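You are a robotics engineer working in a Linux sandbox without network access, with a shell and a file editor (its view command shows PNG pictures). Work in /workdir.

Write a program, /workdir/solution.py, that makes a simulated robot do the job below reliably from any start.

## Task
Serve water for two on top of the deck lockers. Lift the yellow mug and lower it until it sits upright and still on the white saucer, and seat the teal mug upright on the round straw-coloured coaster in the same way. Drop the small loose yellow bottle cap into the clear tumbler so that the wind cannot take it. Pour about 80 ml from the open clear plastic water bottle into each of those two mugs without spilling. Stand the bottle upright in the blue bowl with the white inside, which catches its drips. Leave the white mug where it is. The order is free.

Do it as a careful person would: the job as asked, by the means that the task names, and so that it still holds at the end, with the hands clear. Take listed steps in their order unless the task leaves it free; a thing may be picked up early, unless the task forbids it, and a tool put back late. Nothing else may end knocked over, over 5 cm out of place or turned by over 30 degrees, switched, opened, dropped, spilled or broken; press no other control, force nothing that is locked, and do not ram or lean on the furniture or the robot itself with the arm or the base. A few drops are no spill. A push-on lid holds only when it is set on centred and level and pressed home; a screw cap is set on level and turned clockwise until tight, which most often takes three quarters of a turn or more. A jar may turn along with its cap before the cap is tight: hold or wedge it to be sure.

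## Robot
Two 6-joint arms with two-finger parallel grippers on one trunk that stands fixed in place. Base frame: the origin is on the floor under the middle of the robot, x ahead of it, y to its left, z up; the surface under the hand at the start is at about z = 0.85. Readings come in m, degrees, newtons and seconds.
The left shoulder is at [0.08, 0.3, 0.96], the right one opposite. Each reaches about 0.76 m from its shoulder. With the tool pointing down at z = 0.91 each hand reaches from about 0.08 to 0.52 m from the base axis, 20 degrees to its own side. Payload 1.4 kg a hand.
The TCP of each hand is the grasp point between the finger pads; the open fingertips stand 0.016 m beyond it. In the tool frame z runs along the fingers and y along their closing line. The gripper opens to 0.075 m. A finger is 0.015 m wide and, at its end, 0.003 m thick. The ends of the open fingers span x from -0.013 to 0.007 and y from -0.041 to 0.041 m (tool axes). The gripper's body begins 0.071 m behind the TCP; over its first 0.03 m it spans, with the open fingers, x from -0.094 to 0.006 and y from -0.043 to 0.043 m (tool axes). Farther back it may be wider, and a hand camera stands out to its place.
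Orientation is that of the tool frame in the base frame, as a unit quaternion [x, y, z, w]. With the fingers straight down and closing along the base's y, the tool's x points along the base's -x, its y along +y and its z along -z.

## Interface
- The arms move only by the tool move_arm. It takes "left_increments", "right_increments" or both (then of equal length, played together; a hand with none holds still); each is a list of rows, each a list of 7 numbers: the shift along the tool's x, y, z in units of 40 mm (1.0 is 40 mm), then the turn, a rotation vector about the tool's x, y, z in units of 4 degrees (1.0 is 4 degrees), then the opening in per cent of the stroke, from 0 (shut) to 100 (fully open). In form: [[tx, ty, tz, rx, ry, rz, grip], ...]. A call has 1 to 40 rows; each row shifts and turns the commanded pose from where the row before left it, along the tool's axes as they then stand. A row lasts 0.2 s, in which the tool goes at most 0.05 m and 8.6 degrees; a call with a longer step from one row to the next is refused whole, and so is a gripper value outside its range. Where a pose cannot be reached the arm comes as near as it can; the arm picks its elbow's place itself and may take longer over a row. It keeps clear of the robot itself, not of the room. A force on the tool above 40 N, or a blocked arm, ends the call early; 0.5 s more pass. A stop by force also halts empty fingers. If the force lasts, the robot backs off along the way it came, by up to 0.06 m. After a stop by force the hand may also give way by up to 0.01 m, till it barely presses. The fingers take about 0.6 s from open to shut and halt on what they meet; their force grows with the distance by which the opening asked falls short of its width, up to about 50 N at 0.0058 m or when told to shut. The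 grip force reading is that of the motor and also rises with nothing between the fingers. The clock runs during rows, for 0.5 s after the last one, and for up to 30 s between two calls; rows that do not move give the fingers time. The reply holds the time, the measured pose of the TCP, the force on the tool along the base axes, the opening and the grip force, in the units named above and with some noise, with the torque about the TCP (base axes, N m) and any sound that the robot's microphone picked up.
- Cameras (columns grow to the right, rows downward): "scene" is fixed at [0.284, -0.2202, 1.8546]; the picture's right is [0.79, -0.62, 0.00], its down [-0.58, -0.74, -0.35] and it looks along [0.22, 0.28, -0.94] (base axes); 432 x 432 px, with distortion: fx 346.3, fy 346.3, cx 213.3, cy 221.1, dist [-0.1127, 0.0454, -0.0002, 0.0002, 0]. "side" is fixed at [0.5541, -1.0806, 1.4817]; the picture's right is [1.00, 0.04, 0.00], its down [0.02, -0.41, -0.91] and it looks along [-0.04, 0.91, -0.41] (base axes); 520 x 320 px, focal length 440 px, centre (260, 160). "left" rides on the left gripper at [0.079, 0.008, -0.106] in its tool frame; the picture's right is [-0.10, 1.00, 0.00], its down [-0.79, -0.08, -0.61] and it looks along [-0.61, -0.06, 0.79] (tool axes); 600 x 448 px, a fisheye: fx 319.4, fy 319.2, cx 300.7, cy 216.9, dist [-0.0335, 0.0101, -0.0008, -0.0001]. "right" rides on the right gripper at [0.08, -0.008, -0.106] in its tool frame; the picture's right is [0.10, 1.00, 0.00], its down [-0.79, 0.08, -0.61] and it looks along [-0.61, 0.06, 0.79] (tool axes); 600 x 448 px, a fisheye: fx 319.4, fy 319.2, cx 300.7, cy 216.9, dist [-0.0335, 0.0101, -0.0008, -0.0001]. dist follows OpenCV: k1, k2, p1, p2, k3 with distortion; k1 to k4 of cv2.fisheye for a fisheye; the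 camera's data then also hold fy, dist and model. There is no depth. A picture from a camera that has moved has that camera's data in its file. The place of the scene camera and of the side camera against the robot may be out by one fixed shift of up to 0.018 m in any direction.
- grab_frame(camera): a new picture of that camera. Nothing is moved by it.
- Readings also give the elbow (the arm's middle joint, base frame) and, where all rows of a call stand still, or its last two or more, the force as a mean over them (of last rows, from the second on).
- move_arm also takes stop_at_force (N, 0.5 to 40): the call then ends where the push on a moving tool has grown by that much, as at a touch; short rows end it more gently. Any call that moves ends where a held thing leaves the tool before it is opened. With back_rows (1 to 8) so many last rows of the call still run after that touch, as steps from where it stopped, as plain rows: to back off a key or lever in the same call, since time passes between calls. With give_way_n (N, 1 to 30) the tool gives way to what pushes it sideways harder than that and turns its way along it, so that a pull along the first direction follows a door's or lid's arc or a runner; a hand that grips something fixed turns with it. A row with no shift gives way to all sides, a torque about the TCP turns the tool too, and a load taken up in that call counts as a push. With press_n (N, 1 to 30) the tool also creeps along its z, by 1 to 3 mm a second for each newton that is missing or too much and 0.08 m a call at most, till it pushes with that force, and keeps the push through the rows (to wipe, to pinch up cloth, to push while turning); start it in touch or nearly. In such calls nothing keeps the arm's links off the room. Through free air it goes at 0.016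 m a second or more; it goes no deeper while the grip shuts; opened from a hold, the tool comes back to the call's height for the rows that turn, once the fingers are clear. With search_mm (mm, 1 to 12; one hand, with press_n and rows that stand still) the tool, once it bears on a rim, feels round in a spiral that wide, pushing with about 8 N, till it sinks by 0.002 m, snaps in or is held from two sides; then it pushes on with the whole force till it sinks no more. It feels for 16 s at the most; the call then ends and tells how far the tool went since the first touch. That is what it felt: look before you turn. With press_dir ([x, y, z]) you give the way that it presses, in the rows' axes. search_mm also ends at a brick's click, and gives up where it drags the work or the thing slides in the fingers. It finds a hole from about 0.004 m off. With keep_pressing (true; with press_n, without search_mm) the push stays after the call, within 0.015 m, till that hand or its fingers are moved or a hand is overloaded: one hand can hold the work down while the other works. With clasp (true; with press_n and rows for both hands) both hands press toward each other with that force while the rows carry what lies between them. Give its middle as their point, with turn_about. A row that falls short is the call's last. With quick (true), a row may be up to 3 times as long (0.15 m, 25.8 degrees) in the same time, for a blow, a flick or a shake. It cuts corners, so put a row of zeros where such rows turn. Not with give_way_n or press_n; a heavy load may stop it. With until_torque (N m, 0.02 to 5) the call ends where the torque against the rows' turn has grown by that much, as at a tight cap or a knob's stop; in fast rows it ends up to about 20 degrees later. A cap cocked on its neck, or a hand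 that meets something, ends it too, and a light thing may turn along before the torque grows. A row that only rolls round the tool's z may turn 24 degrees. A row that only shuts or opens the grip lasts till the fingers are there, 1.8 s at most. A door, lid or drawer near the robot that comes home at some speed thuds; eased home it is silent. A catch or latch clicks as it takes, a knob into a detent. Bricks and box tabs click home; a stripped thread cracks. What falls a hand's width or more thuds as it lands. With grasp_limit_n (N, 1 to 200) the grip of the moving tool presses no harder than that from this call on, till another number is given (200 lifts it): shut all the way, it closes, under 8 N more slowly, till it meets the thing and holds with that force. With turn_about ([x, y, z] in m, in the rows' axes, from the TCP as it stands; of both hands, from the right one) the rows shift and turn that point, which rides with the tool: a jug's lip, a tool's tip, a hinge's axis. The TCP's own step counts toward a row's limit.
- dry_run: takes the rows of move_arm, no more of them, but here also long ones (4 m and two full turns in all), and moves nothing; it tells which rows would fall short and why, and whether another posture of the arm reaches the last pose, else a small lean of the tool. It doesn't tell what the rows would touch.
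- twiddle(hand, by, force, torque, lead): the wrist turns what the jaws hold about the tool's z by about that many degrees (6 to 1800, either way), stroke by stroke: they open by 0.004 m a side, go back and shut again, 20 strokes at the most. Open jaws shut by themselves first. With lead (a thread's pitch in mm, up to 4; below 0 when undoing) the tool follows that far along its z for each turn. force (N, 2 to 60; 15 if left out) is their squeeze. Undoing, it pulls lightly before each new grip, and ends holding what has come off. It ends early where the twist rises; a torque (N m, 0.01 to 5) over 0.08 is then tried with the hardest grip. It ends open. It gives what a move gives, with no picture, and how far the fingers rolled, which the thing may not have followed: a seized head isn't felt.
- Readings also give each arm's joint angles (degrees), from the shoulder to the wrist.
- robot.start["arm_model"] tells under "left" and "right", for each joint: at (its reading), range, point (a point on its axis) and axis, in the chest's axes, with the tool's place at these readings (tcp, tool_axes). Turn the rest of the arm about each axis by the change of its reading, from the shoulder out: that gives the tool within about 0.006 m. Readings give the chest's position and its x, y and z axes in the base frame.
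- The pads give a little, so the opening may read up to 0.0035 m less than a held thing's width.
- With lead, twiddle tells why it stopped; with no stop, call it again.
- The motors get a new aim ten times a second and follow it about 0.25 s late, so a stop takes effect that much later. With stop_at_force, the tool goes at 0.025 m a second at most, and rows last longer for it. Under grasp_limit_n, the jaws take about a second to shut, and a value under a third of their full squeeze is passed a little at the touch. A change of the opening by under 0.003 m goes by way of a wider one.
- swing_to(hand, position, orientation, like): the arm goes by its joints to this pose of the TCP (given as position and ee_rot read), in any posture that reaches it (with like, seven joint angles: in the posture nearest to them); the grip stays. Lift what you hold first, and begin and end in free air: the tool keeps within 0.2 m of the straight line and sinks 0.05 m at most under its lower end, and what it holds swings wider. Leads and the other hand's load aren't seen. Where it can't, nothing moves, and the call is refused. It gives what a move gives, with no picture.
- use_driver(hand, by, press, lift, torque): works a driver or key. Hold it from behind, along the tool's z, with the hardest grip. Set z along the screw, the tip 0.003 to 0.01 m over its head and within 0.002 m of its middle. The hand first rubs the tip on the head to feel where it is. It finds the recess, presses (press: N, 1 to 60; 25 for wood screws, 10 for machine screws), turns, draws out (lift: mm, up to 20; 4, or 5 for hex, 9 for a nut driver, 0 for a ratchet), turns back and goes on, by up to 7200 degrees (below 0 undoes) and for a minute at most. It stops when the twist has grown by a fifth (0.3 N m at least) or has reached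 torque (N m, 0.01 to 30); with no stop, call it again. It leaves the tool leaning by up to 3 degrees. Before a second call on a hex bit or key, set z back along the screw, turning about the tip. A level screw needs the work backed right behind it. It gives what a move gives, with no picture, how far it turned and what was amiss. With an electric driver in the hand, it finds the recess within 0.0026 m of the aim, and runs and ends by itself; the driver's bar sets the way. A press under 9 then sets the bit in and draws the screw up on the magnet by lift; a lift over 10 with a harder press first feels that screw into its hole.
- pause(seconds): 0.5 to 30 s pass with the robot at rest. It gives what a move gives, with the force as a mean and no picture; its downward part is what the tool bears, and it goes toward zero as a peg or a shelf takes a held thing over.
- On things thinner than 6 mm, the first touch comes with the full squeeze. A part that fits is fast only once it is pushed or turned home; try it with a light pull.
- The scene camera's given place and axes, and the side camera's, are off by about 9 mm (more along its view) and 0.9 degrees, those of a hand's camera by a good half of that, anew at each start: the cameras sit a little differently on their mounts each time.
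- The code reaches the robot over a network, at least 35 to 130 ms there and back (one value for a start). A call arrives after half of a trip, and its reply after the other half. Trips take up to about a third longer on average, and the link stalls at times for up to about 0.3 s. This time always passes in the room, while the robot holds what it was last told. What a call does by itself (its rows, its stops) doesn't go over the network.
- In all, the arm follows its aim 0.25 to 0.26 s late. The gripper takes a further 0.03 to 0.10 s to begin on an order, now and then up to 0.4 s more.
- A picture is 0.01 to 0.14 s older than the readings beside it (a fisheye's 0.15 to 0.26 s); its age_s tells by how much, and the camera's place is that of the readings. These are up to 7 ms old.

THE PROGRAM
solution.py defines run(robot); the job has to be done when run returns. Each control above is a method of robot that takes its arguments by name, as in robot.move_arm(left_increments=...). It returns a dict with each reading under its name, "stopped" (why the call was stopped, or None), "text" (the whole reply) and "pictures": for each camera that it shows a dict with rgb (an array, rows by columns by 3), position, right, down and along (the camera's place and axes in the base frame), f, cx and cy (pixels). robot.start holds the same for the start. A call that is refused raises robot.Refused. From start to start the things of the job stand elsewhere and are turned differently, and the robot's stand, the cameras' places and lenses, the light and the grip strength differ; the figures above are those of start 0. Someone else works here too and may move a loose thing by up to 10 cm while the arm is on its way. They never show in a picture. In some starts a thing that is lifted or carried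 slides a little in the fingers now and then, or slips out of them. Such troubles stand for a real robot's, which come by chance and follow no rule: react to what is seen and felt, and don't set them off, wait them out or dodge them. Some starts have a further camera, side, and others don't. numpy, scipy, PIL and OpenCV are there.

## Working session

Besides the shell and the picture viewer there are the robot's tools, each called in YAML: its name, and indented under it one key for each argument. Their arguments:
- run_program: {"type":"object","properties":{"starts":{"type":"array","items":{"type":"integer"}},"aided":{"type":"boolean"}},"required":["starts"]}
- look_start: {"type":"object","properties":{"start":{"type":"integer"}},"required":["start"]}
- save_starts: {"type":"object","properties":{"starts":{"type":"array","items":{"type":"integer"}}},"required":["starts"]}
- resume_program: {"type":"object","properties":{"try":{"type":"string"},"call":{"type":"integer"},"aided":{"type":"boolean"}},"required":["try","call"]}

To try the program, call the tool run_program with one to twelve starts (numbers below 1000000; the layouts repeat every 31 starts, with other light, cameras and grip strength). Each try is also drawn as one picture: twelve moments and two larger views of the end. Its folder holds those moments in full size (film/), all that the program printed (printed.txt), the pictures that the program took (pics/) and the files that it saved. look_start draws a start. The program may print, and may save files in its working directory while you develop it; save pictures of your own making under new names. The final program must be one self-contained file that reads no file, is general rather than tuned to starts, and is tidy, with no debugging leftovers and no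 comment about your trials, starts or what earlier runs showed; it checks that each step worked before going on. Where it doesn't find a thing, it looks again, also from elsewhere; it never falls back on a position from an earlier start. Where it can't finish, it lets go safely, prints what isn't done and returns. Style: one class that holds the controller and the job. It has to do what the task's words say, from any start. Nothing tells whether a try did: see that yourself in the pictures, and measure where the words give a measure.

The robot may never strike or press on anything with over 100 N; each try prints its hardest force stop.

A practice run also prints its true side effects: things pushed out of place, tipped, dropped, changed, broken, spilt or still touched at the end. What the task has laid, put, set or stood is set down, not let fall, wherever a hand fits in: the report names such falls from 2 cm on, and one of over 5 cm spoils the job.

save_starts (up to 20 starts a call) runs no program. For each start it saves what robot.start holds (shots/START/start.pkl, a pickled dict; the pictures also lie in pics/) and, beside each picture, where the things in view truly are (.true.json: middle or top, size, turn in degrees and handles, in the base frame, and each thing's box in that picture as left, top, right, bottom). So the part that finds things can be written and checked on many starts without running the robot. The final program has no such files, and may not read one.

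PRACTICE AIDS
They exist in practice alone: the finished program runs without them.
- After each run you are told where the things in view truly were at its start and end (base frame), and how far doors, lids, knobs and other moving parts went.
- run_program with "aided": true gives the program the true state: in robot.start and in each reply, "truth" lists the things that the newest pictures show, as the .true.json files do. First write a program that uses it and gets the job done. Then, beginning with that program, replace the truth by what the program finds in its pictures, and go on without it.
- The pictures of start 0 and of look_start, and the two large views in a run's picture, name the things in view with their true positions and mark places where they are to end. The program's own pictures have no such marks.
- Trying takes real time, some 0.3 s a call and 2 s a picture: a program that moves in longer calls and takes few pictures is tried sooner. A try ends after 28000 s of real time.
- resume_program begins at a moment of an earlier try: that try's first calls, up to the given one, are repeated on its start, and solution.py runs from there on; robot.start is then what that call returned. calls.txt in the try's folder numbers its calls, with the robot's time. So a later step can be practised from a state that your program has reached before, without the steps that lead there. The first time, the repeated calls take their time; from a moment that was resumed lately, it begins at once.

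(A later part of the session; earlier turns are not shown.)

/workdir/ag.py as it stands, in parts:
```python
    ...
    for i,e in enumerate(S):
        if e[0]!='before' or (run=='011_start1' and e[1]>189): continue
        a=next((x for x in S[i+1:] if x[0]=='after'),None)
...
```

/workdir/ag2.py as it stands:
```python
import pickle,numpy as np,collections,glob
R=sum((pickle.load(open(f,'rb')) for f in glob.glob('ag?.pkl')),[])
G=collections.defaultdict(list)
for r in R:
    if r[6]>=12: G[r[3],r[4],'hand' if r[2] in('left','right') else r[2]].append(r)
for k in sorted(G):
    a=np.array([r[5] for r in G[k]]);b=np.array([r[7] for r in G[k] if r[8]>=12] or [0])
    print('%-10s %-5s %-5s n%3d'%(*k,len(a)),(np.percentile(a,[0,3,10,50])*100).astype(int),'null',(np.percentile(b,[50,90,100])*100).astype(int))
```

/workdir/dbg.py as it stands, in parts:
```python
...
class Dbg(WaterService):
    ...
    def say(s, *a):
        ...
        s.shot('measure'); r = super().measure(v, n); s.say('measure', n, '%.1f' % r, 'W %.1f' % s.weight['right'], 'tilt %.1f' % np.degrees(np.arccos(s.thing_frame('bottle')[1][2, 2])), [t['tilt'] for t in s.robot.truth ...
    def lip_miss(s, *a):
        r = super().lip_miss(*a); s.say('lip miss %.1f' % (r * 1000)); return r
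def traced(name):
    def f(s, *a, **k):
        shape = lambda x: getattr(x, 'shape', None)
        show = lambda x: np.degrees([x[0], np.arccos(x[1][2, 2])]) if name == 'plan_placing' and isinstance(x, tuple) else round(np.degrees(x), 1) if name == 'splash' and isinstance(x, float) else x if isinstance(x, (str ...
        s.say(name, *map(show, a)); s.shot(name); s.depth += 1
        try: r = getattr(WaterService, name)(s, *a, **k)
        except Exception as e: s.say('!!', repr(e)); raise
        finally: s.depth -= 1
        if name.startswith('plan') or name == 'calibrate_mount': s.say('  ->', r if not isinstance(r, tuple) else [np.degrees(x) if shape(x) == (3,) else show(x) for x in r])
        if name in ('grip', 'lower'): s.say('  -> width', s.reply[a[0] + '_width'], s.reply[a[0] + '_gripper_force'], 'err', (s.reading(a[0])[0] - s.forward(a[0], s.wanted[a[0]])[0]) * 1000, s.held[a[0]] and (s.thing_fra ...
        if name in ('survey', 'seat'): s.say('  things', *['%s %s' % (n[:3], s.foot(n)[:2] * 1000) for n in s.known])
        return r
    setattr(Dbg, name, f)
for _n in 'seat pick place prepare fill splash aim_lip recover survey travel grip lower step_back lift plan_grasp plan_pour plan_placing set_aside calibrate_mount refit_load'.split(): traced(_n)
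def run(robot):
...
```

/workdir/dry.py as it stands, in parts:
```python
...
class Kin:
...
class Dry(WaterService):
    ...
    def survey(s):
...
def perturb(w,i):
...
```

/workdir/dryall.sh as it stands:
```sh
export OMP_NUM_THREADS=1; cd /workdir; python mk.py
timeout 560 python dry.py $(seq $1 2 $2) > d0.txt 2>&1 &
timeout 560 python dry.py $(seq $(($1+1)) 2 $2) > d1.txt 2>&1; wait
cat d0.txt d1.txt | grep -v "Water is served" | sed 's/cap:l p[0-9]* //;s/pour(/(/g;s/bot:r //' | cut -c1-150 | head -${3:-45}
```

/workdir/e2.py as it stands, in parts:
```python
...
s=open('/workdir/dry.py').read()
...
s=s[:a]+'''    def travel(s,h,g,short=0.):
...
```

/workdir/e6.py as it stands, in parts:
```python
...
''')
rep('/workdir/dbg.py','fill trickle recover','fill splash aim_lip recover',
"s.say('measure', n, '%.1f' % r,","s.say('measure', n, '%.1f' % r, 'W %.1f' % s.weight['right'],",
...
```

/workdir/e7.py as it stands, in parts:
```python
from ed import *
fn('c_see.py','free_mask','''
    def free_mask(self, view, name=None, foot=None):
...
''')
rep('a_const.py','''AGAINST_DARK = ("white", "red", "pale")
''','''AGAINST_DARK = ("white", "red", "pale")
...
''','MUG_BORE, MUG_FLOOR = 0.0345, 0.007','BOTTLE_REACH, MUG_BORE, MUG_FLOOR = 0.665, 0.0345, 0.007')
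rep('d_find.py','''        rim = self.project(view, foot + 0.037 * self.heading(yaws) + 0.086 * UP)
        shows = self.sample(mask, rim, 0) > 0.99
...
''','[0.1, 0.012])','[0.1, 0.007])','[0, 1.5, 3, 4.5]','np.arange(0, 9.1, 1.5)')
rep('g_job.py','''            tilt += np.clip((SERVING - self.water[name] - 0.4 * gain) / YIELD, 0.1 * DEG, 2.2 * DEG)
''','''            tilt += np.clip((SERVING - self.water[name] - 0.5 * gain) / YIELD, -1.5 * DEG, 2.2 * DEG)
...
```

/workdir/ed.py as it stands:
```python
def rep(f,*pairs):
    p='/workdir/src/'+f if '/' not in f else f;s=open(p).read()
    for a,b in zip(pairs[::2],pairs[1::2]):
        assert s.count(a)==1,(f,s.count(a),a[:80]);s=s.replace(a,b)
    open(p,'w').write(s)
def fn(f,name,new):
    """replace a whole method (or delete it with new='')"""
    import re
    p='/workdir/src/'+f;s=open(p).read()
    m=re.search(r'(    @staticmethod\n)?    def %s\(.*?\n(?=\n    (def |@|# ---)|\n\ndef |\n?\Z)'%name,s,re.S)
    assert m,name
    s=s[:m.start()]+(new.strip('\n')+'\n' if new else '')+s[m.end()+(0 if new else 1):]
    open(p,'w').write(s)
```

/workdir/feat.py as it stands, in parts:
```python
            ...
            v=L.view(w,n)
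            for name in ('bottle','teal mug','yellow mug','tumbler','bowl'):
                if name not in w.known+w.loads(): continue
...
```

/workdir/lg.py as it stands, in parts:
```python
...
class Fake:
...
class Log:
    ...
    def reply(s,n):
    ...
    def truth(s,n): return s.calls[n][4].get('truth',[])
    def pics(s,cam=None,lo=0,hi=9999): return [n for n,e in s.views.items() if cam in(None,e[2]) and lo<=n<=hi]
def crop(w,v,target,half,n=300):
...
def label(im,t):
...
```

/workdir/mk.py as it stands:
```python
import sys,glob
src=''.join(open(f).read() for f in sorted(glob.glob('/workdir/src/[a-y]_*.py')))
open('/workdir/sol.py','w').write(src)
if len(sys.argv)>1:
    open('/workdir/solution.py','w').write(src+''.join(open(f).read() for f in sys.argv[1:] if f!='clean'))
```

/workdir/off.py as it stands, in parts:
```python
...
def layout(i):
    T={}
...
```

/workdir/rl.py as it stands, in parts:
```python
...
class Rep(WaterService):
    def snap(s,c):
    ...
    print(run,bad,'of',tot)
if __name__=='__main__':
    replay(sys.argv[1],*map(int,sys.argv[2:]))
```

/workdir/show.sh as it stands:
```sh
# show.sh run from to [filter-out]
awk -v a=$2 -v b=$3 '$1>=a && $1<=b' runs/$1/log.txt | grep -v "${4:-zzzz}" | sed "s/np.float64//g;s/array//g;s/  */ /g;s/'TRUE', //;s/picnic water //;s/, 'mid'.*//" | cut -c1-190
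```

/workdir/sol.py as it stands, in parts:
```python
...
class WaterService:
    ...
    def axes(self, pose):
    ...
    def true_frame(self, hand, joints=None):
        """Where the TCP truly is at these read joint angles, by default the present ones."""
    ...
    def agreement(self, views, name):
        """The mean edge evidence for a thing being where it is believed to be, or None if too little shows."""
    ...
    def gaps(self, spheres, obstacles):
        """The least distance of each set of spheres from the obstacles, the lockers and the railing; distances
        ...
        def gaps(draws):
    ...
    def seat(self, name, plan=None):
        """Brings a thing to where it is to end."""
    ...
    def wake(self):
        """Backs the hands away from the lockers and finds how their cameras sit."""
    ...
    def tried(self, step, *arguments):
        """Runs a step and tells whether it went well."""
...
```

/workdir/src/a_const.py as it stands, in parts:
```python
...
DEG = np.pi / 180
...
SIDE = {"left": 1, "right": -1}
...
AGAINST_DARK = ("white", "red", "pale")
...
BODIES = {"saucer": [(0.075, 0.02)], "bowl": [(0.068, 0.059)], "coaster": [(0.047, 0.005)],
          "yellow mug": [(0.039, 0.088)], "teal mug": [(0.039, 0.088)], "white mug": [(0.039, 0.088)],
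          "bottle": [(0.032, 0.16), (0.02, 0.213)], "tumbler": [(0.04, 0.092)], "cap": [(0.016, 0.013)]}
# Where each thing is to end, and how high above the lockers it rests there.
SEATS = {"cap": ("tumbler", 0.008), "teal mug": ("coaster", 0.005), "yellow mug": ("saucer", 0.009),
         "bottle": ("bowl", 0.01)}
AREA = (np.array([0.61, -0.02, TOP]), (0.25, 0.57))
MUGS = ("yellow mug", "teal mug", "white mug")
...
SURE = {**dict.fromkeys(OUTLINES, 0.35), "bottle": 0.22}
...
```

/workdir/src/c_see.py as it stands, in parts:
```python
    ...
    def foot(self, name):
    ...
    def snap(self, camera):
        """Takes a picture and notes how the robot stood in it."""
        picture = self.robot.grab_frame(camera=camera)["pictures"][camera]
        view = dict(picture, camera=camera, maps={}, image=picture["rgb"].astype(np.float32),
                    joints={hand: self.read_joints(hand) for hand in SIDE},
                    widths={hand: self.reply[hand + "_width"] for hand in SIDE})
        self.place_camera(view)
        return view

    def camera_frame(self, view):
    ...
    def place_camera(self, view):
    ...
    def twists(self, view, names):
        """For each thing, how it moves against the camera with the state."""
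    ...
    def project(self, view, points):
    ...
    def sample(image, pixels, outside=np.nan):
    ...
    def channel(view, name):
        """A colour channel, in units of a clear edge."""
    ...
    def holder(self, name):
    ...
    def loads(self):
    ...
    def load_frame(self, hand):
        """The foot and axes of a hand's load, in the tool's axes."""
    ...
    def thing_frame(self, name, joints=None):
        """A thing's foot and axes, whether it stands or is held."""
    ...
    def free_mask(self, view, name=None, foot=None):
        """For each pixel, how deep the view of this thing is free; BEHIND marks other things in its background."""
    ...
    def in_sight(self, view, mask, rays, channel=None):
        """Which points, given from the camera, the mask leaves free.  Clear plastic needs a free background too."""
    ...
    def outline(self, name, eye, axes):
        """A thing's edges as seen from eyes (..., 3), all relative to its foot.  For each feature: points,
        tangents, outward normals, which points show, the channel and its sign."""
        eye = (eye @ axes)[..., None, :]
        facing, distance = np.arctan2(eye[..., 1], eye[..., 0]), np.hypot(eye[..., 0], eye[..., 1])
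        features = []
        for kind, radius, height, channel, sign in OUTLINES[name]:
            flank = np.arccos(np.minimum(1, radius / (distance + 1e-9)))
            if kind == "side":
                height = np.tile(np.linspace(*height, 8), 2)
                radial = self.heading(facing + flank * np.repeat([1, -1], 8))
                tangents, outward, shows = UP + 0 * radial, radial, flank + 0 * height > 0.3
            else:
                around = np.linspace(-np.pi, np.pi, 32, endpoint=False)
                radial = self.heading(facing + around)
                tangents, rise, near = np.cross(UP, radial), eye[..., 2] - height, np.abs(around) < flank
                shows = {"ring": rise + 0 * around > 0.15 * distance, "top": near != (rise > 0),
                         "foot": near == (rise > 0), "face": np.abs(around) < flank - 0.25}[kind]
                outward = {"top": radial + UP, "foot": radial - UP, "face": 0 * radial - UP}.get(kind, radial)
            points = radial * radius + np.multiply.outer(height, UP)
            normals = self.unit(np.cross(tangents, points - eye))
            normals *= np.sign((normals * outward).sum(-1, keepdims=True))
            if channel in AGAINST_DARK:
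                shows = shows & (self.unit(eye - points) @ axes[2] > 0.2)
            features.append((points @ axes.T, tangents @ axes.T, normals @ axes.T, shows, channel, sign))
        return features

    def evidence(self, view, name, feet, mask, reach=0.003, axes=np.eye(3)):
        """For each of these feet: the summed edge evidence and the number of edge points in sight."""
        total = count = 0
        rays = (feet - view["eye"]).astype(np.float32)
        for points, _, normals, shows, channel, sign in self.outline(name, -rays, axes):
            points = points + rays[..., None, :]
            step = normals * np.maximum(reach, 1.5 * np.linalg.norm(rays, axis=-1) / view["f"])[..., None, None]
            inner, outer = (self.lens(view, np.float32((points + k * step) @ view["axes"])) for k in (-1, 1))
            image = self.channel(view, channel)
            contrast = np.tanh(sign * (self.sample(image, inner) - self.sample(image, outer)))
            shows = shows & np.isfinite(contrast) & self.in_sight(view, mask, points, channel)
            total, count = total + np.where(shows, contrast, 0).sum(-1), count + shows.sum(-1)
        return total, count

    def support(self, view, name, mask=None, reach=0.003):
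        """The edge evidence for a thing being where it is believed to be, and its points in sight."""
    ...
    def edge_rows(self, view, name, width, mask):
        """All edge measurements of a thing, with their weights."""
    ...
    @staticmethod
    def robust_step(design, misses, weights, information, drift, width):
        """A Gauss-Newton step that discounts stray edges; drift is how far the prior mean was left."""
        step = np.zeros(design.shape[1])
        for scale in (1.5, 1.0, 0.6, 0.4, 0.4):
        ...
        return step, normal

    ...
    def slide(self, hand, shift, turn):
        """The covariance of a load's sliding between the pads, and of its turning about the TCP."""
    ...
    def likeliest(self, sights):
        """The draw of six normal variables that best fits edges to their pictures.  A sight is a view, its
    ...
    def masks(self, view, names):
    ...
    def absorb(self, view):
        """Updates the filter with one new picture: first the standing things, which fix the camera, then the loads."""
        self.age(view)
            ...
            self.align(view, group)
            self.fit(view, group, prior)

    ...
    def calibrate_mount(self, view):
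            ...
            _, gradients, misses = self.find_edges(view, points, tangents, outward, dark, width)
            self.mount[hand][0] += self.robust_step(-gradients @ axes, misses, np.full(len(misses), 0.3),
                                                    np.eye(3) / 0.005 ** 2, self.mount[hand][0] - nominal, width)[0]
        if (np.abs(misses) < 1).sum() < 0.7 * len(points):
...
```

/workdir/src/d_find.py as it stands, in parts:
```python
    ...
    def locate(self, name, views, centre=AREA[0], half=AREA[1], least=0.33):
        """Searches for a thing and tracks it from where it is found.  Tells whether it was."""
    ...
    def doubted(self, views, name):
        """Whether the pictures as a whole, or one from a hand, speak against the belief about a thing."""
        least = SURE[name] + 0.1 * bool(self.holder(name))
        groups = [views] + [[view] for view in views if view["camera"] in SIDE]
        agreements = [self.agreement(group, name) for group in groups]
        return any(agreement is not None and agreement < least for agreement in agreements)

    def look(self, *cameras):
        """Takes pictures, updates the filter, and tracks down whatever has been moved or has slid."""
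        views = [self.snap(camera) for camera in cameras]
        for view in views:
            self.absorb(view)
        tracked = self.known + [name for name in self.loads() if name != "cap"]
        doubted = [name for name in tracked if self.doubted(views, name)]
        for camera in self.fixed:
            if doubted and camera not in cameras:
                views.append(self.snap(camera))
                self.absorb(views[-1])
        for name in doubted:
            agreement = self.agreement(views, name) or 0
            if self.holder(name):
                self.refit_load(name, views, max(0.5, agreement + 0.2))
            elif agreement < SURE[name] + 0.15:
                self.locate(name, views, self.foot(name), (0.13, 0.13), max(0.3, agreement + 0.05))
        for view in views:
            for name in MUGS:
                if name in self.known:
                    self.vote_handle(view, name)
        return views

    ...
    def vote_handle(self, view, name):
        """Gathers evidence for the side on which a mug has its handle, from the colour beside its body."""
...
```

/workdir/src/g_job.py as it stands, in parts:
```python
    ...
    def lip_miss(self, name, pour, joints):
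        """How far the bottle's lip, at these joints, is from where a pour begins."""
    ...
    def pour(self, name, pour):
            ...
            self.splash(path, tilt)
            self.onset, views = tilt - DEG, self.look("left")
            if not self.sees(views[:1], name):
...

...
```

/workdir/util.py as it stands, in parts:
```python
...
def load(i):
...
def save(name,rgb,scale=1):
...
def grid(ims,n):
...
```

```bash
cd /workdir && cat > vw.py <<'E'
"""vw.py name half run/n ... : crops round a thing with its fitted outline after replaying that look"""
from rl import *
def redo(L,n):
    e=[x for x in L.shots if x[0]=='before' and x[1]<n][-1]
    w=Rep(Fake(L.start)); w.L=L; ns=L.pics(None,e[1]+1,n); w.todo=list(ns)
    for f,v in copy.deepcopy(e[2]).items(): setattr(w,f,v)
    w.reply=L.reply(e[1]); V=[w.snap(L.views[k][2]) for k in ns]
    for v in V: w.absorb(v)
    return w,V[-1]
def shown(w,v,name,half,size=240):
    f,A=w.thing_frame(name,v['joints']);c=f+A[:,2]*BODIES[name][-1][1]/2
    d=c-v['eye'];D=np.linalg.norm(d);d/=D;r=np.cross(d,[0,0,1]);r/=np.linalg.norm(r);dn=np.cross(d,r)
    im=np.ascontiguousarray(crop(w,v,c,half,size));m=w.free_mask(v,name,f)
    for P,_,N,sh,ch,sg in w.outline(name,v['eye']-f,A):
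        R=f+P-v['eye'];sh=sh&w.in_sight(v,m,R,ch);I=w.channel(v,ch);st=N*max(.003,1.5*D/v['f'])
        e=np.tanh(sg*(w.sample(I,w.project(v,f+P-st))-w.sample(I,w.project(v,f+P+st))))
        for q,x in zip(R[sh],e[sh]):
            q=q*D/(q@d);cv2.circle(im,(int((q@r/half+1)*size/2),int((q@dn/half+1)*size/2)),1,(0,255,0) if x>.3 else (255,0,0) if x<-.1 else (255,160,0),-1)
    return im
if __name__=='__main__':
    ims=[];Ls={}
    for a in sys.argv[3:]:
        r,n=a.split('/');r=r if 'start' in r else '011_start'+r
        L=Ls.get(r) or Ls.setdefault(r,Log(r));w,v=redo(L,int(n))
        ims.append(label(shown(w,v,sys.argv[1],float(sys.argv[2])),f"{a} {v['camera'][:2]} {100*(w.agreement([v],sys.argv[1]) or 0):.0f}"))
    save('a.png',grid(ims,5))
E
python vw.py bottle .13 1/189 24/226 24/215 0/201 12/253 24/224 12/277 24/235 24/256 1/100 12/141 12/278 12/331 24/258 0/223
```

```text
(no output)
```

View /workdir/v/a.png

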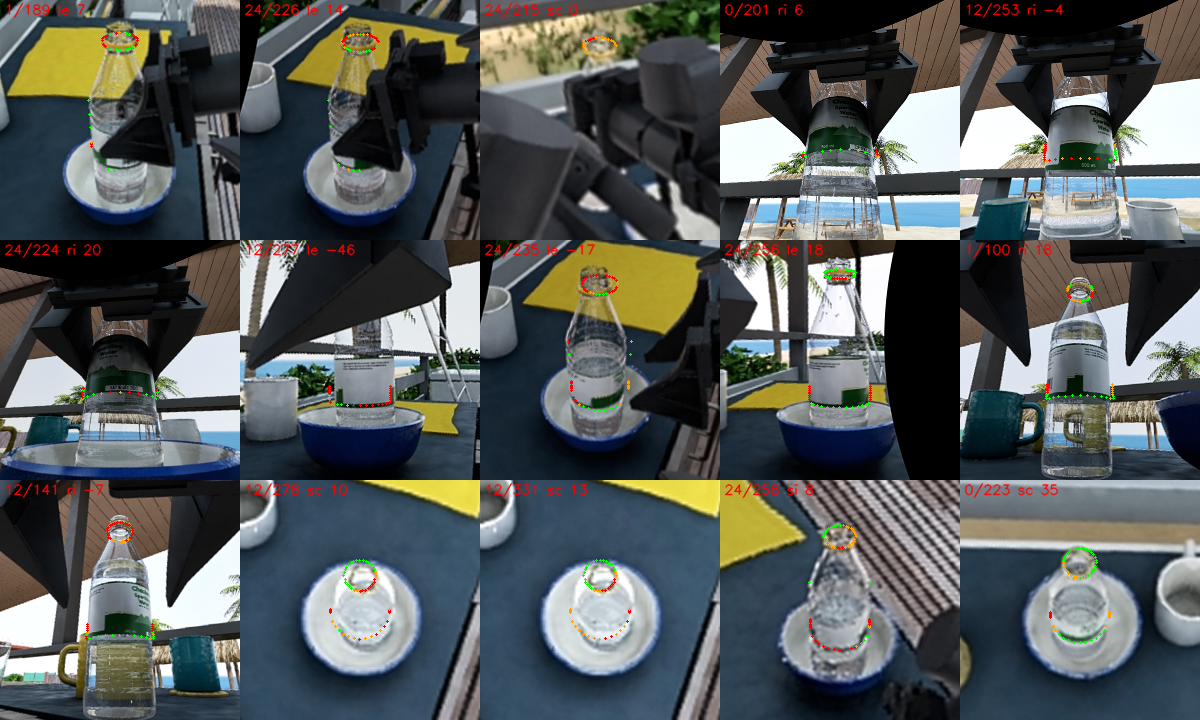

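```bash
cd /workdir && python - <<'E'
from lg import *
import re
for r in ('0','12','24'):
    L=Log('011_start'+r)
    n=L.pics('scene')[-1]
    print([(t['name'][:8],t.get('foot_top_z'),t.get('tilt')) for t in L.truth(n) if t['name'] in('mug','lid','picnic water bottle')])
E
grep "load bottle" runs/011_start12/log.txt | sed "s/np.float64//g;s/array//g;s/  */ /g;s/'TRUE', //;s/picnic water //;s/, 'mid'.*//;s/load bottle foot//;s/'bottle', //" | awk 'NR<8 || NR>22' | cut -c1-170
```

```text
[('mug', [0.855, 0.943], 0), ('lid', [0.862, 0.875], 0), ('mug', [0.856, 0.944], 0), ('picnic w', [0.857, 1.07], 0)]
[('mug', [0.855, 0.943], 0), ('lid', [0.862, 0.875], 0), ('mug', [0.856, 0.944], 0), ('picnic w', [0.856, 1.072], 2)]
[('mug', [0.855, 0.943], 0), ('lid', [0.862, 0.875], 0), ('mug', [0.856, 0.944], 0), ('picnic w', [0.857, 1.07], 0)]
154 286.8  [460.7 -45.9 22.9] tilt [0.4 0. ] inhand [84.7 -0.4 17.9] [-55.6 -0.3 -14. ] W 4.2 w 58.3 ([0.46, -0.045, 0.978], 'tilt', 0, [0.871, 1.085]
157 292.3  [ 654.9 -149.7 77.5] tilt [-1. -0.1] inhand [84.5 -0.3 18.4] [-55.6 -0.4 -14. ] W 4.2 w 58.3 ([0.651, -0.148, 1.031], 'tilt', 0, [0.924, 1.138]
163 305.9  [ 730.5 -156.3 41.2] tilt [ 0.1 -0.2] inhand [85. -0.7 17.6] [-55.5 -0.2 -14.1] W 4.2 w 58.3 ([0.729, -0.156, 0.994], 'tilt', 1, [0.888, 1.101]
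175 335.4  [ 731.1 -154.3 51.4] tilt [-0.2 0.6] inhand [84.8 -0.3 17.8] [-55.7 -0.5 -13.5] W 4.2 w 58.3 ([0.728, -0.152, 1.005], 'tilt', 1, [0.898, 1.112]
178 343.5  [ 732.2 -154.7 51. ] tilt [-0.4 0.4] inhand [84.7 -0.4 18. ] [-55.6 -0.5 -13.8] W 4.2 w 58.3 ([0.728, -0.152, 1.004], 'tilt', 1, [0.897, 1.111]
183 355.2  [ 730.8 -158.4 55.1] tilt [0.1 0. ] inhand [84.7 -0.2 17.8] [-55.6 -0.8 -13.8] W 4.2 w 58.3 ([0.728, -0.158, 1.008], 'tilt', 0, [0.901, 1.115]
188 364.9  [ 776.3 -248.4 83.9] tilt [-24.4 46.8] inhand [84.7 -0.7 18.1] [-55.5 -0.3 -14.2] W 4.2 w 58.4 ([0.729, -0.161, 0.972], 'tilt', 67, [0.891, 1.053]
234 504.9  [ 621.8 -154.1 56.5] tilt [-20.9 48.4] inhand [88.1 -0.5 19.8] [-55.4 0.3 -14.8] W 3.5 w 58.2 ([0.581, -0.065, 0.946], 'tilt', 66, [0.864, 1.027]
236 513.5  [ 621.8 -156.6 54.7] tilt [-20.7 48.5] inhand [88.1 -0.6 19.8] [-55.4 0.3 -14.8] W 3.1 w 58.2 ([0.581, -0.067, 0.944], 'tilt', 66, [0.862, 1.025]
238 522.2  [ 621.6 -156. 53.6] tilt [-20.6 48.3] inhand [88.1 -0.6 19.8] [-55.4 0.3 -14.8] W 2.8 w 57.9 ([0.582, -0.068, 0.943], 'tilt', 64, [0.858, 1.028]
240 531.1  [ 620.6 -156.5 53.2] tilt [-20.5 48.5] inhand [88.1 -0.6 19.8] [-55.4 0.3 -14.8] W 2.8 w 57.9 ([0.581, -0.068, 0.942], 'tilt', 65, [0.858, 1.026]
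242 540.0  [ 622.2 -155.4 54.6] tilt [-20.7 48.5] inhand [88.1 -0.6 19.8] [-55.4 0.3 -14.8] W 2.8 w 57.9 ([0.583, -0.067, 0.944], 'tilt', 65, [0.859, 1.028]
244 548.9  [ 619.9 -156.3 51.9] tilt [-20.3 48.6] inhand [88.1 -0.6 19.8] [-55.4 0.3 -14.8] W 2.8 w 57.9 ([0.581, -0.068, 0.941], 'tilt', 64, [0.856, 1.025]
246 557.8  [ 620.5 -154.8 52.4] tilt [-20.5 48.4] inhand [88.1 -0.6 19.8] [-55.4 0.3 -14.8] W 2.8 w 57.9 ([0.581, -0.066, 0.942], 'tilt', 64, [0.857, 1.027]
251 575.1  [ 568.1 -148. 75.8] tilt [-4.1 -1.8] inhand [89.1 -0.1 29.1] [-53.9 0.3 -19.5] W 2.7 w 57.9 ([0.559, -0.15, 1.031], 'tilt', 5, [0.921, 1.141]
256 580.5 refit_load bottle . 0.5446815411249797
256 580.5  [ 549.6 -233.1 78.7] tilt [-0.1 0.5] inhand [91.5 0.2 30.4] [-53.9 0.5 -19.5] W 2.7 w 57.9 ([0.548, -0.233, 1.031], 'tilt', 1, [0.924, 1.138]
264 592.1 refit_load bottle . 0.5
264 592.1  [ 548.9 -233.7 17. ] tilt [-1.3 -2.8] inhand [99.5 3.5 36.1] [-53.4 -1.7 -20.7] W 2.7 w 58.3 ([0.544, -0.239, 0.973], 'tilt', 2, [0.865, 1.081]
```

```bash
cd /workdir && python - <<'E'
from ed import *
rep('a_const.py','''{"cap": ("tumbler", 0.008), "teal mug": ("coaster", 0.005), "yellow mug": ("saucer", 0.009),
         "bottle": ("bowl", 0.01)}''','''{"cap": ("tumbler", 0.012), "teal mug": ("coaster", 0.005), "yellow mug": ("saucer", 0.006),
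         "bottle": ("bowl", 0.007)}''')
rep('c_see.py','''            image = self.channel(view, channel)
            contrast = np.tanh(sign * (self.sample(image, inner) - self.sample(image, outer)))
''','''            strong, weak = (self.sample(self.channel(view, channel), pixels) for pixels in (inner, outer)[::sign])
            contrast = np.tanh(strong - weak)
            if channel not in AGAINST_DARK:
                shows = shows & ((weak < 0.8) | (contrast > 0.3))
''','@ axes[2] > 0.2)','@ axes[2] > 0.26)',
'''        """For each of these feet: the summed edge evidence and the number of edge points in sight."""''',
'''        """For each of these feet: the summed edge evidence and the number of edge points in sight.  A background
        of the thing's own colour tells nothing."""''')
E
python mk.py; export OMP_NUM_THREADS=1; (python ag.py ag0.pkl 011_start0 011_start24 & python ag.py ag1.pkl 011_start1 011_start12; wait) 2>&1 | tail -5; python ag2.py | grep -v "saucer\|tumbler\|^cap"
```

```text
bottle     held  hand  n 70 [29 49 56 70] null [12 26 42]
bottle     held  scene n 23 [32 35 37 58] null [51 63 88]
bottle     held  side  n 12 [ 6 15 34 60] null [37 57 71]
bottle     own   hand  n 50 [30 32 41 59] null [12 29 49]
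bottle     stand hand  n 59 [12 27 35 61] null [ 2 21 44]
bottle     stand scene n 73 [10 13 34 53] null [ 0  8 25]
bottle     stand side  n 26 [ 8 10 12 60] null [-2  4  5]
bowl       stand hand  n 60 [-32  10  36  91] null [ 0 12 34]
bowl       stand scene n 88 [88 89 89 92] null [ 2 15 32]
bowl       stand side  n 36 [79 80 82 90] null [ 7 16 39]
coaster    stand hand  n116 [49 56 58 81] null [ 2 14 49]
coaster    stand scene n 71 [69 75 76 83] null [ 0  9 35]
coaster    stand side  n 31 [56 62 64 83] null [ 0 11 17]
teal mug   held  hand  n  3 [89 89 89 89] null [43 43 43]
teal mug   held  scene n  3 [72 73 74 79] null [79 82 82]
teal mug   held  side  n  2 [68 68 69 74] null [54 59 61]
teal mug   own   hand  n 13 [76 76 76 82] null [68 75 78]
teal mug   stand hand  n184 [20 42 51 72] null [ 5 27 78]
teal mug   stand scene n 86 [50 54 60 68] null [ 4 15 27]
teal mug   stand side  n 36 [47 49 55 65] null [ 5 17 57]
white mug  stand hand  n 41 [53 56 60 70] null [ 0 13 23]
white mug  stand scene n101 [76 84 87 97] null [-3 19 46]
white mug  stand side  n 27 [46 48 49 81] null [ 2 17 30]
yellow mug held  hand  n  6 [83 84 85 88] null [48 52 54]
yellow mug held  scene n 20 [44 45 55 74] null [73 88 93]
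yellow mug held  side  n  8 [62 63 65 76] null [57 79 88]
yellow mug own   hand  n 30 [70 71 77 88] null [57 86 92]
yellow mug stand hand  n198 [39 50 63 85] null [ 7 31 71]
yellow mug stand scene n 76 [55 59 62 68] null [ 4 11 45]
yellow mug stand side  n 29 [52 54 61 73] null [ 5 17 33]
```

```bash
cd /workdir && cat > e8.py <<'E'
from ed import *
fn('c_see.py','fit','''
    def fit(self, views, names, prior):
        """Fits the state to the edges of those of the named things that show where they are expected."""
        information, sights = np.linalg.inv(self.covariance), []
        for view in views:
            self.place_camera(view)
            for name, mask in self.masks(view, names).items():
                total, count = self.support(view, name, mask, 0.004)
                if count >= 8 and total >= SURE[name] * count:
                    sights.append((view, name, mask, self.twists(view, [name])[name]))
        if not sights:
            self.state = prior.copy()
        for widest in (7, 4, 3, 2, 2) * bool(sights):
            blocks = []
            for view, name, mask, twist in sights:
                self.place_camera(view)
                width = widest if view["camera"] in SIDE else min(widest, 3)
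                points, gradients, misses, weights = self.edge_rows(view, name, width, mask)
                design = np.c_[gradients, np.cross(points - view["eye"], gradients)] @ twist
                blocks.append((design, misses, weights, np.full(len(misses), width)))
            step, normal = self.robust_step(*map(np.concatenate, zip(*blocks)), information, self.state - prior)
            self.state += step
            self.covariance = np.linalg.inv((normal + normal.T) / 2)
        for view in views:
            self.place_camera(view)
''')
rep('c_see.py','self.fit(view, group, prior)','self.fit([view], group, prior)',
'def robust_step(design, misses, weights, information, drift, width):','def robust_step(design, misses, weights, width, information, drift):',
'''np.full(len(misses), 0.3),
                                                    np.eye(3) / 0.005 ** 2, self.mount[hand][0] - nominal, width)[0]''',
'''0.3, width,
                                                    np.eye(3) / 0.005 ** 2, self.mount[hand][0] - nominal)[0]''')
rep('d_find.py','''                self.place_camera(view)
                self.fit(view, [name], self.state.copy())
        return score''','''                self.fit([view], [name], self.state.copy())
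        return score''',
'''        least = SURE[name] + 0.1 * bool(self.holder(name))
''','','agreement < least for','agreement < SURE[name] for')
fn('d_find.py','look','''
    def look(self, *cameras):
        """Takes pictures, updates the filter, and tracks down whatever has been moved or has slid."""
        views = [self.snap(camera) for camera in cameras]
        for view in views:
            self.absorb(view)
        slid = [name for name in self.loads() if name != "cap" and self.refit_load(name, views)]
        doubted = [name for name in self.known if self.doubted(views, name)]
        for camera in self.fixed:
            if (slid or doubted) and camera not in cameras:
                views.append(self.snap(camera))
                self.absorb(views[-1])
        for name in doubted:
            agreement = self.agreement(views, name) or 0
            if agreement < SURE[name] + 0.15:
                self.locate(name, views, self.foot(name), (0.13, 0.13), max(0.3, agreement + 0.05))
        for view in views:
            for name in MUGS:
                if name in self.known:
                    self.vote_handle(view, name)
        return views
''')
fn('d_find.py','refit_load','''
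    def refit_load(self, name, views):
        """Fits a load anew as if it had slid in the fingers.  Keeps that, and says so, if it fits clearly better."""
        hand, before = self.holder(name), (self.state.copy(), self.covariance.copy())
        slot, spread = self.slot[hand, "load"], self.slide(hand, 0.007, 7 * DEG)
        root, sights = np.linalg.cholesky(spread), []
        for view in views:
            self.place_camera(view)
            edges = self.edges(view, self.masks(view, [name]))
            if edges:
                sights.append((view, edges, self.twists(view, [name])[name][:, slot] @ root))
        total, count = np.sum([self.support(view, name) for view in views], 0)
        self.state[slot] += root @ self.likeliest(sights)
        self.covariance[slot, slot] += spread
        self.fit(views, [name], before[0])
        slid = sum(self.support(view, name)[0] for view in views) > total + 4 + 0.05 * count
        if not slid:
            self.state, self.covariance = before
        for view in views:
            self.place_camera(view)
        return slid
''')
rep('g_job.py','tilt - DEG, self.look("left")','tilt - DEG, self.look("left", "right")')
rep('/workdir/dbg.py',' calibrate_mount refit_load\'',' calibrate_mount\'',
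"    def lip_miss(s, *a):","    def refit_load(s, n, v):\n        r = super().refit_load(n, v)\n        if r: s.say('SLID', n)\n        return r\n    def lip_miss(s, *a):")
E
python e8.py && python mk.py && cat > rs.py <<'E'
"""continuous replay of the looks in a call range; prints the load against truth"""
from rl import *
class R2(Rep):
    def snap(s,c):
        try: return super().snap(c)
        except KeyError: s.fixed_missing=True; raise
    def refit_load(s,n,v):
        t=time.time();r=super().refit_load(n,v);s.note='%s %.2fs'%('SLID' if r else '',time.time()-t);return r
def looks(L,lo,hi):
    S=L.shots
    for i,e in enumerate(S):
        if e[0]=='before' and lo<=e[1]<=hi:
            a=next((x for x in S[i+1:] if x[0]=='after'),None)
            if a: yield e,L.pics(None,e[1]+1,a[1])
def mk(L,e):
    w=R2(Fake(L.start)); w.L=L
    for f,v in copy.deepcopy(e[2]).items(): setattr(w,f,v)
    return w
def step(w,L,e,ns):
    w.todo=list(ns);w.reply=L.reply(e[1]);w.fixed=[];w.note=''
    return w.look(*[L.views[n][2] for n in ns])
if __name__=='__main__':
    L=Log(sys.argv[1]);w=None
    for e,ns in looks(L,int(sys.argv[2]),int(sys.argv[3])):
        w=w or mk(L,e)
        if w.held!=e[2]['held']: break
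        V=step(w,L,e,ns)
        for h,n in w.held.items():
            if n:
                f,A=w.thing_frame(n);lf,lA=w.load_frame(h);c=f+A[:,2]*BODIES[n][-1][1]/2
                t=min((t for k in ns for t in L.truth(k) if 'tilt' in t),key=lambda t:np.linalg.norm(t['centre']-c))
                print(ns[-1],''.join(v['camera'][:2] for v in V),lf*1000,np.degrees(lA[1:,2]),'tilt %.1f/%d'%(np.degrees(np.arccos(A[2,2])),t['tilt']),'err',(c-t['centre'])*1000,[int(100*(w.agreement([v],n) or 0)) for v in V],w.note)
E
export OMP_NUM_THREADS=1; python rs.py 011_start12 153 264 | awk 'NR<4||NR>15' | sed 's/  */ /g'; python rs.py 011_start1 172 190 | sed 's/  */ /g'
```

```text
154 ri [86. -0.4 16.4] [ -0.2 -13.5] tilt 0.9/0 err [ 0.7 -1.3 0.5] [65] 0.19s
157 scri [85.3 0.4 17.1] [ -0. -13.4] tilt 1.2/0 err [ 0.7 -0. 2.4] [51, 67] 0.29s
163 leri [85.8 -0. 16.5] [ -0. -13.5] tilt 0.5/1 err [1.1 0.3 3.5] [76, 62] 0.39s
208 le [86. -0.6 16.6] [ 0.5 -13.1] tilt 67.9/66 err [ 2. -2.4 0.9] [68] 0.18s
213 scri [85.6 -0.4 17.1] [ 0. -13.6] tilt 0.3/1 err [0.9 0.1 2. ] [50, 59] 0.39s
220 leriscsi [88.4 0.9 20.1] [ -0.5 -14.9] tilt 1.3/1 err [ 0.3 -0.6 1.6] [66, 60, 32, 81] 0.50s
225 rile [89.2 0.8 20.4] [ -0.4 -15.6] tilt 65.1/65 err [0.2 0.7 2.1] [55, 57] 0.24s
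229 rile [90. 0.7 21.3] [ -0.3 -15.9] tilt 65.3/65 err [ 0.2 -0.3 1.5] [55, 65] 0.21s
232 le [90.1 0.6 21. ] [ -0.2 -15.6] tilt 65.9/66 err [ 1.2 -1.8 1.1] [66] 0.11s
234 le [90.4 0.5 20.9] [ -0.1 -15.5] tilt 66.4/66 err [ 1.6 -2.2 -0.5] [68] 0.11s
236 le [90.6 0.4 20.6] [ -0. -15.2] tilt 66.6/66 err [ 1.9 -2.7 -0.9] [73] 0.11s
238 le [90.8 0.3 20.6] [ 0. -15.4] tilt 66.1/64 err [ 0.4 -2.1 -0.6] [22] 0.11s
240 le [91. 0.4 20.7] [ -0. -15.6] tilt 66.4/65 err [ 0.6 -2.5 -0.5] [40] 0.11s
242 le [91. 0.4 20.6] [ 0. -15.6] tilt 66.3/65 err [-0.3 -2.8 -1.2] [41] 0.13s
244 le [91.1 0.4 20.8] [ -0.1 -15.8] tilt 66.1/64 err [ 0.1 -2.8 -0.3] [43] 0.11s
246 le [91.2 0.4 21.1] [ -0. -16.1] tilt 65.8/64 err [ 0. -3.9 -0.5] [41] 0.13s
251 risc [90.5 1. 27.8] [ -0.4 -18.6] tilt 4.0/5 err [ 1.9 -0.8 0.4] [48, 52] 0.24s
256 risclesi [92.2 1.1 31. ] [ -0.2 -19.4] tilt 0.8/1 err [ 2. -0.6 1.3] [52, 36, 83, 60] 0.48s
264 risclesi [99. 1.6 36.4] [ 0.1 -20.8] tilt 1.9/2 err [ 2. 0.6 -0.6] [56, 34, 84, 55] SLID 0.47s
173 le [87.8 -1.5 16.7] [ 0.5 -13.4] tilt 67.6/66 err [ 2.4 -7.2 -0.7] [63] 0.11s
179 risc [86.9 -1.5 17.7] [ 0.5 -13.7] tilt 0.1/1 err [ 2.6 -4.1 -1. ] [69, 63] 0.23s
183 riscle [86.4 -1.2 17.5] [ 0.3 -13.4] tilt 0.4/1 err [ 3.2 -3.7 0.8] [51, 73, 77] 0.34s
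190 risclesi [87.2 -1.8 18. ] [ 0.7 -14. ] tilt 0.6/1 err [ 1.3 -3.5 -1.7] [66, 45, 29, 59] 0.50s
```

```bash
cd /workdir && cat > t15.py <<'E'
from rs import *
from vw import shown
L=Log('011_start12');w=None;ims=[]
for e,ns in looks(L,214,240):
    w=w or mk(L,e)
    V=step(w,L,e,ns)
    if ns[-1] in(236,238,240):
        v=V[0];ims.append(label(shown(w,v,'bottle',.14,380),ns[-1]));print(w.support(v,'bottle'))
        if ns[-1]==238:
            s=w.state.copy(),w.covariance.copy()
            hand='right';slot,spread=w.slot[hand,'load'],w.slide(hand,.007,7*DEG);root=np.linalg.cholesky(spread)
            for k in range(4):
                w.state=s[0].copy();w.covariance=s[1].copy();w.place_camera(v)
                d=w.likeliest([(v,w.edges(v,w.masks(v,['bottle'])),w.twists(v,['bottle'])['bottle'][:,slot]@root)])
                w.state[slot]+=root@d;a=w.support(v,'bottle');w.covariance[slot,slot]+=spread;w.fit(V,['bottle'],s[0]);lf,lA=w.load_frame(hand)
                print(d,a,w.support(v,'bottle'),lf*1000,np.degrees(lA[:,2]))
            w.state,w.covariance=s
save('a.png',grid(ims,3))
E
python t15.py 2>&1 | sed 's/np.float64//g;s/np.int64//g;s/np.float32//g'
```

```text
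((23.675608), (32))
((5.606202), (25))
[-0.5  0.7  0.5 -0.3 -0.4 -0.3] ((10.614498), (18)) ((9.656925), (19)) [92.3 -0.5 24.2] [-54.4   0.1 -18. ]
[-0.5 -0.2  0.2  0.9 -0.2  0.3] ((10.969347), (18)) ((9.69582), (19)) [92.4 -0.5 24. ] [-54.4   0.1 -17.9]
[-0.5  0.4  0.4 -0.  -0.4 -0.1] ((11.313447), (18)) ((9.64743), (19)) [92.4 -0.5 24.2] [-54.4   0.1 -18. ]
[-0.7  0.6  0.2  0.1 -0.5 -0.2] ((13.041237), (19)) ((9.664108), (19)) [92.4 -0.5 24. ] [-54.4   0.  -17.9]
((8.473103), (21))
```

View /workdir/v/a.png

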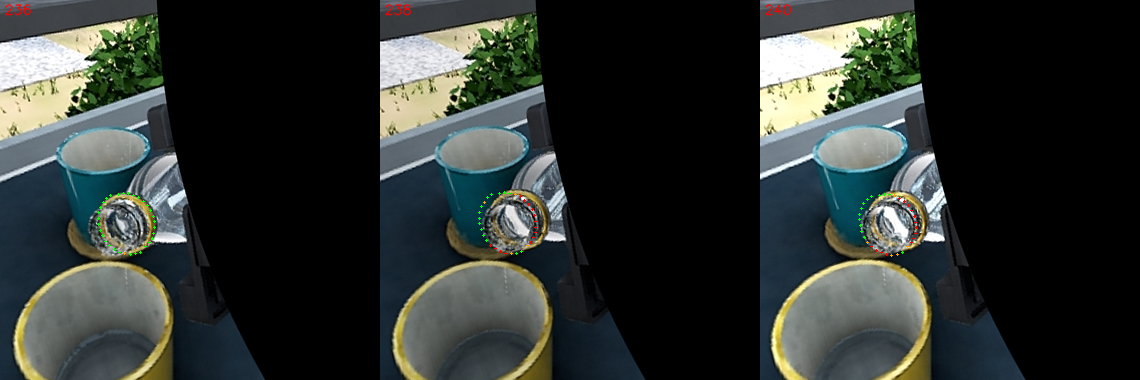

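```bash
cd /workdir && python - <<'E'
from ed import *
rep('d_find.py','> total + 4 + 0.05 * count','> total + 3 + 0.04 * count')
E
python mk.py; cat > t16.py <<'E'
from rs import *
import collections
g=np.random.default_rng(0);R=collections.defaultdict(list)
for run in sys.argv[1:]:
    L=Log(run)
    for e,ns in looks(L,0,189 if run=='011_start1' else 999):
        H=[(h,n) for h,n in e[2]['held'].items() if n and n!='cap']
        if not H: continue
        h,n=H[0];w=mk(L,e);step(w,L,e,ns);f0,A0=w.thing_frame(n);false='SLID' in w.note
        w=mk(L,e);w.reply=L.reply(e[1]);lf,lA=w.load_frame(h);down=-w.true_frame(h)[1][2]*[1,0,1]
        T=Rotation.from_rotvec([0,g.uniform(3,9)*g.choice([-1,1])*DEG,0]).as_matrix()
        w.state[w.slot[h,'load']]=np.r_[T@lf-down*g.uniform(.003,.01),Rotation.from_matrix(T@lA).as_rotvec()]
        V=step(w,L,e,ns);f,A=w.thing_frame(n)
        R[n[:3],'own' if len(ns)==1 and L.views[ns[0]][2]==h else 'other' if len(ns)==1 else 'multi'].append((np.linalg.norm(f-f0)*1000,np.degrees(np.arccos(min(1,A[:,2]@A0[:,2]))),'SLID' in w.note,false))
for k,v in sorted(R.items()):
    v=np.array(v,float);print(k,len(v),'foot',np.percentile(v[:,0],[50,90,100]),'tilt',np.percentile(v[:,1],[50,90,100]),'caught %.2f false %.2f'%tuple(v[:,2:].mean(0)))
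E
export OMP_NUM_THREADS=1; (python t16.py 011_start0 011_start24 > a0.txt & python t16.py 011_start1 011_start12 > a1.txt; wait) 2>&1 | tail -5; cat a0.txt a1.txt
```

```text
('bot', 'multi') 22 foot [ 4.2 12.5 32.2] tilt [ 1.8  4.3 14.5] caught 0.64 false 0.00
('bot', 'other') 22 foot [ 7.1 12.  13.1] tilt [3.5 6.3 8.1] caught 0.36 false 0.00
('bot', 'own') 2 foot [10.6 12.8 13.3] tilt [4.4 5.5 5.7] caught 0.00 false 0.00
('tea', 'multi') 3 foot [3.7 6.6 7.3] tilt [3.1 3.4 3.4] caught 0.33 false 0.00
('tea', 'own') 5 foot [ 1.  12.5 18.9] tilt [1.7 4.6 6.3] caught 0.80 false 0.00
('yel', 'multi') 8 foot [1.1 1.9 2.3] tilt [0.7 1.3 1.3] caught 0.88 false 0.00
('yel', 'own') 8 foot [1.1 4.1 8.3] tilt [1.1 3.2 4.8] caught 0.62 false 0.00
('bot', 'multi') 26 foot [ 2.7 10.4 13.3] tilt [1.  3.4 7.3] caught 0.62 false 0.19
('bot', 'other') 27 foot [ 4.  11.1 22.8] tilt [ 1.7  4.1 13.2] caught 0.81 false 0.00
('bot', 'own') 1 foot [1.2 1.2 1.2] tilt [1.6 1.6 1.6] caught 1.00 false 0.00
('tea', 'multi') 4 foot [1.5 3.3 3.7] tilt [1.6 2.7 3. ] caught 0.75 false 0.00
('tea', 'own') 1 foot [0.7 0.7 0.7] tilt [1.8 1.8 1.8] caught 1.00 false 0.00
('yel', 'multi') 12 foot [3.4 5.6 9. ] tilt [1.7 3.8 6.8] caught 0.67 false 0.17
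('yel', 'own') 2 foot [1.5 1.9 2. ] tilt [1.9 2.3 2.4] caught 0.50 false 0.00
```

```bash
cd /workdir && bash dryall.sh 0 30 50
```

```text
0 tea:r p39 yel:l p61 @0.55,0.06 p14 yel:l p38 gap 19 sim 301 cpu 6
2 tea:r p33 yel:l p61 p14 gap 20 sim 273 cpu 6
4 yel:l p54 @0.58,0.07 p14 tea:r p17 yel:l p30 ^72 ^71 gap 18 sim 310 cpu 6
6 yel:l p50 @0.62,0.13 p14 tea:r p16 yel:l p37 gap 19 sim 294 cpu 6
8 yel:l p58 @0.56,0.05 p14 tea:l p24 ^105 ^95 yel:l p58 gap 20 sim 302 cpu 8
10 tea:r p27 yel:l p24 @0.55,0.04 p14 yel:l p29 gap 20 sim 336 cpu 8
12 tea:r p29 yel:l p48 @0.54,0.04 p14 yel:l p16 gap 13 sim 333 cpu 9
14 yel:l p27 @0.63,0.06 p14 tea:r p22 yel:l p31 gap 19 sim 318 cpu 10
16 tea:r p33 yel:l p42 @0.56,0.02 p13 yel:l p54 gap 20 sim 298 cpu 9
18 tea:r p36 yel:l p51 @0.52,0.01 p14 yel:l p44 gap 21 sim 297 cpu 7
20 yel:l p26 @0.53,0.04 p12 tea:r p30 yel:l p36 gap 20 sim 313 cpu 11
22 tea:r p38 yel:l p46 @0.53,0.05 p13 yel:l p41 gap 17 sim 290 cpu 9
24 tea:r p41 yel:l p59 @0.54,0.04 p14 yel:l p51 gap 19 sim 295 cpu 9
26 yel:l p52 @0.54,0.06 p14 tea:r p15 yel:l p16 gap 21 sim 309 cpu 9
28 tea:r p35 yel:l p34 @0.54,0.08 p14 yel:l p38 gap 20 sim 297 cpu 7
30 tea:r p31 yel:l p41 @0.51,0.00 p13 yel:l p47 gap 20 sim 310 cpu 8
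1 yel:l p25 @0.63,-0.04 p14 tea:r p18 ^113 ^100 yel:l p26 gap 16 sim 311 cpu 9
3 tea:l p15 yel:l p62 @0.52,0.04 p14 yel:l p43 gap 17 sim 299 cpu 7
5 yel:l p40 @0.59,0.02 p14 tea:r p33 yel:l p27 ^80 ^79 gap 18 sim 316 cpu 6
7 yel:l p31 @0.62,0.02 p14 tea:r p16 ^66 yel:l p39 gap 19 sim 309 cpu 6
9 yel:l p30 @0.67,0.04 p14 tea:r p15 yel:l p32 gap 19 sim 314 cpu 8
11 tea:r p23 yel:l p49 @0.52,0.03 p14 yel:l p52 gap 21 sim 308 cpu 6
13 tea:r p33 yel:l p61 @0.52,0.03 p14 yel:l p36 gap 7 sim 305 cpu 9
15 tea:l p26 yel:l p62 @0.54,0.06 p14 yel:l p62 gap 20 sim 300 cpu 9
17 tea:r p15 yel:l p57 @0.56,0.05 p13 yel:l p22 gap 20 sim 309 cpu 9
19 tea:r p26 yel:l p48 @0.55,-0.02 p14 yel:l p34 ^61 ^61 gap 19 sim 315 cpu 7
55 s: there is no place to fill the yellow mug
66 s: there is no place to fill the yellow mug
80 s: there is no place to fill the yellow mug
145 s: the bottle does not reach the yellow mug
154 s: the bottle does not reach the yellow mug
161 s: the bottle does not reach the yellow mug
21 p14 tea:r p21 yel:l p17 ^61 yel:l p37 @0.54,0.05 bot:r p12 yel:l p38 gap 19 sim 456 cpu 37
23 tea:r p23 yel:l p51 p14 gap 19 sim 276 cpu 6
25 tea:r p21 yel:l p40 @0.54,0.04 p14 yel:l p37 gap 20 sim 297 cpu 6
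27 tea:r p39 yel:l p62 @0.50,0.01 p13 yel:l p50 gap 9 sim 300 cpu 7
29 tea:l p29 yel:l p59 @0.55,0.05 p14 yel:l p52 gap 18 sim 294 cpu 7
```

```bash
cd /workdir && cat > t17.py <<'E'
from dry import *
i=int(sys.argv[1])
class D(Dry):
    def pourable(s,n,spot,m):
        body=np.array([[spot[0],spot[1],0.05,spot[2]+0.09]]),np.zeros((0,4))
        blk=any(o!=n and s.gaps(r,body)<.005 for o,r in s.pour_room.items())
        r=super().pourable(n,spot,m);print(n[:3],(spot[:2]*1000).round(),'blocked' if blk else r is not None,end='; ');return r
    def plan_grasp(s,n,g):
        r=super().plan_grasp(n,g);print('grasp',r and (r.hand,round(r.peak,3)),end='; ');return r
w=D(Kin(load(i%31)));w.W,w.Y=layout(i);perturb(w,i);w.log=[];w.gap=1
print({k[:3]:(v[:2]*1000).round().tolist() for k,v in w.W.items()})
w.wake();w.survey();w.seat('cap')
for n in w.water: w.tried(w.prepare,n);print()
E
python t17.py 21 | cut -c1-1500
```

```text
{'tea': [608.0, 73.0], 'coa': [707.0, -53.0], 'cap': [517.0, 370.0], 'tum': [520.0, 214.0], 'yel': [763.0, 342.0], 'sau': [667.0, 200.0], 'bot': [560.0, -80.0], 'bow': [588.0, -274.0], 'whi': [767.0, -320.0]}
grasp ('left', np.float64(0.096)); tea [707. -53.] True; grasp ('right', np.float64(0.138)); tea [608.  73.] True; 
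yel [667. 200.] False; yel [763. 342.] False; yel [718.  61.] False; yel [743.  61.] False; yel [743.  86.] False; yel [ 643. -139.] blocked; yel [ 668. -164.] blocked; yel [568. 311.] False; yel [ 618. -139.] blocked; yel [ 693. -164.] blocked; yel [667. 200.] False; yel [718.  61.] False; yel [743.  61.] False; yel [743.  86.] False; yel [ 643. -139.] blocked; yel [ 668. -164.] blocked; yel [568. 311.] False; yel [ 618. -139.] blocked; yel [ 693. -164.] blocked; yel [ 693. -189.] True; grasp None; yel [ 743. -164.] False; yel [ 718. -164.] blocked; yel [ 643. -164.] blocked; yel [ 718. -189.] False; yel [543. 311.] False; yel [ 743. -189.] False; yel [593. 311.] False; yel [ 718. -214.] False; yel [ 743. -214.] False; yel [743. 311.] False; yel [ 693. -214.] True; grasp None; yel [ 718. -239.] False; 55 s: there is no place to fill the yellow mug
```

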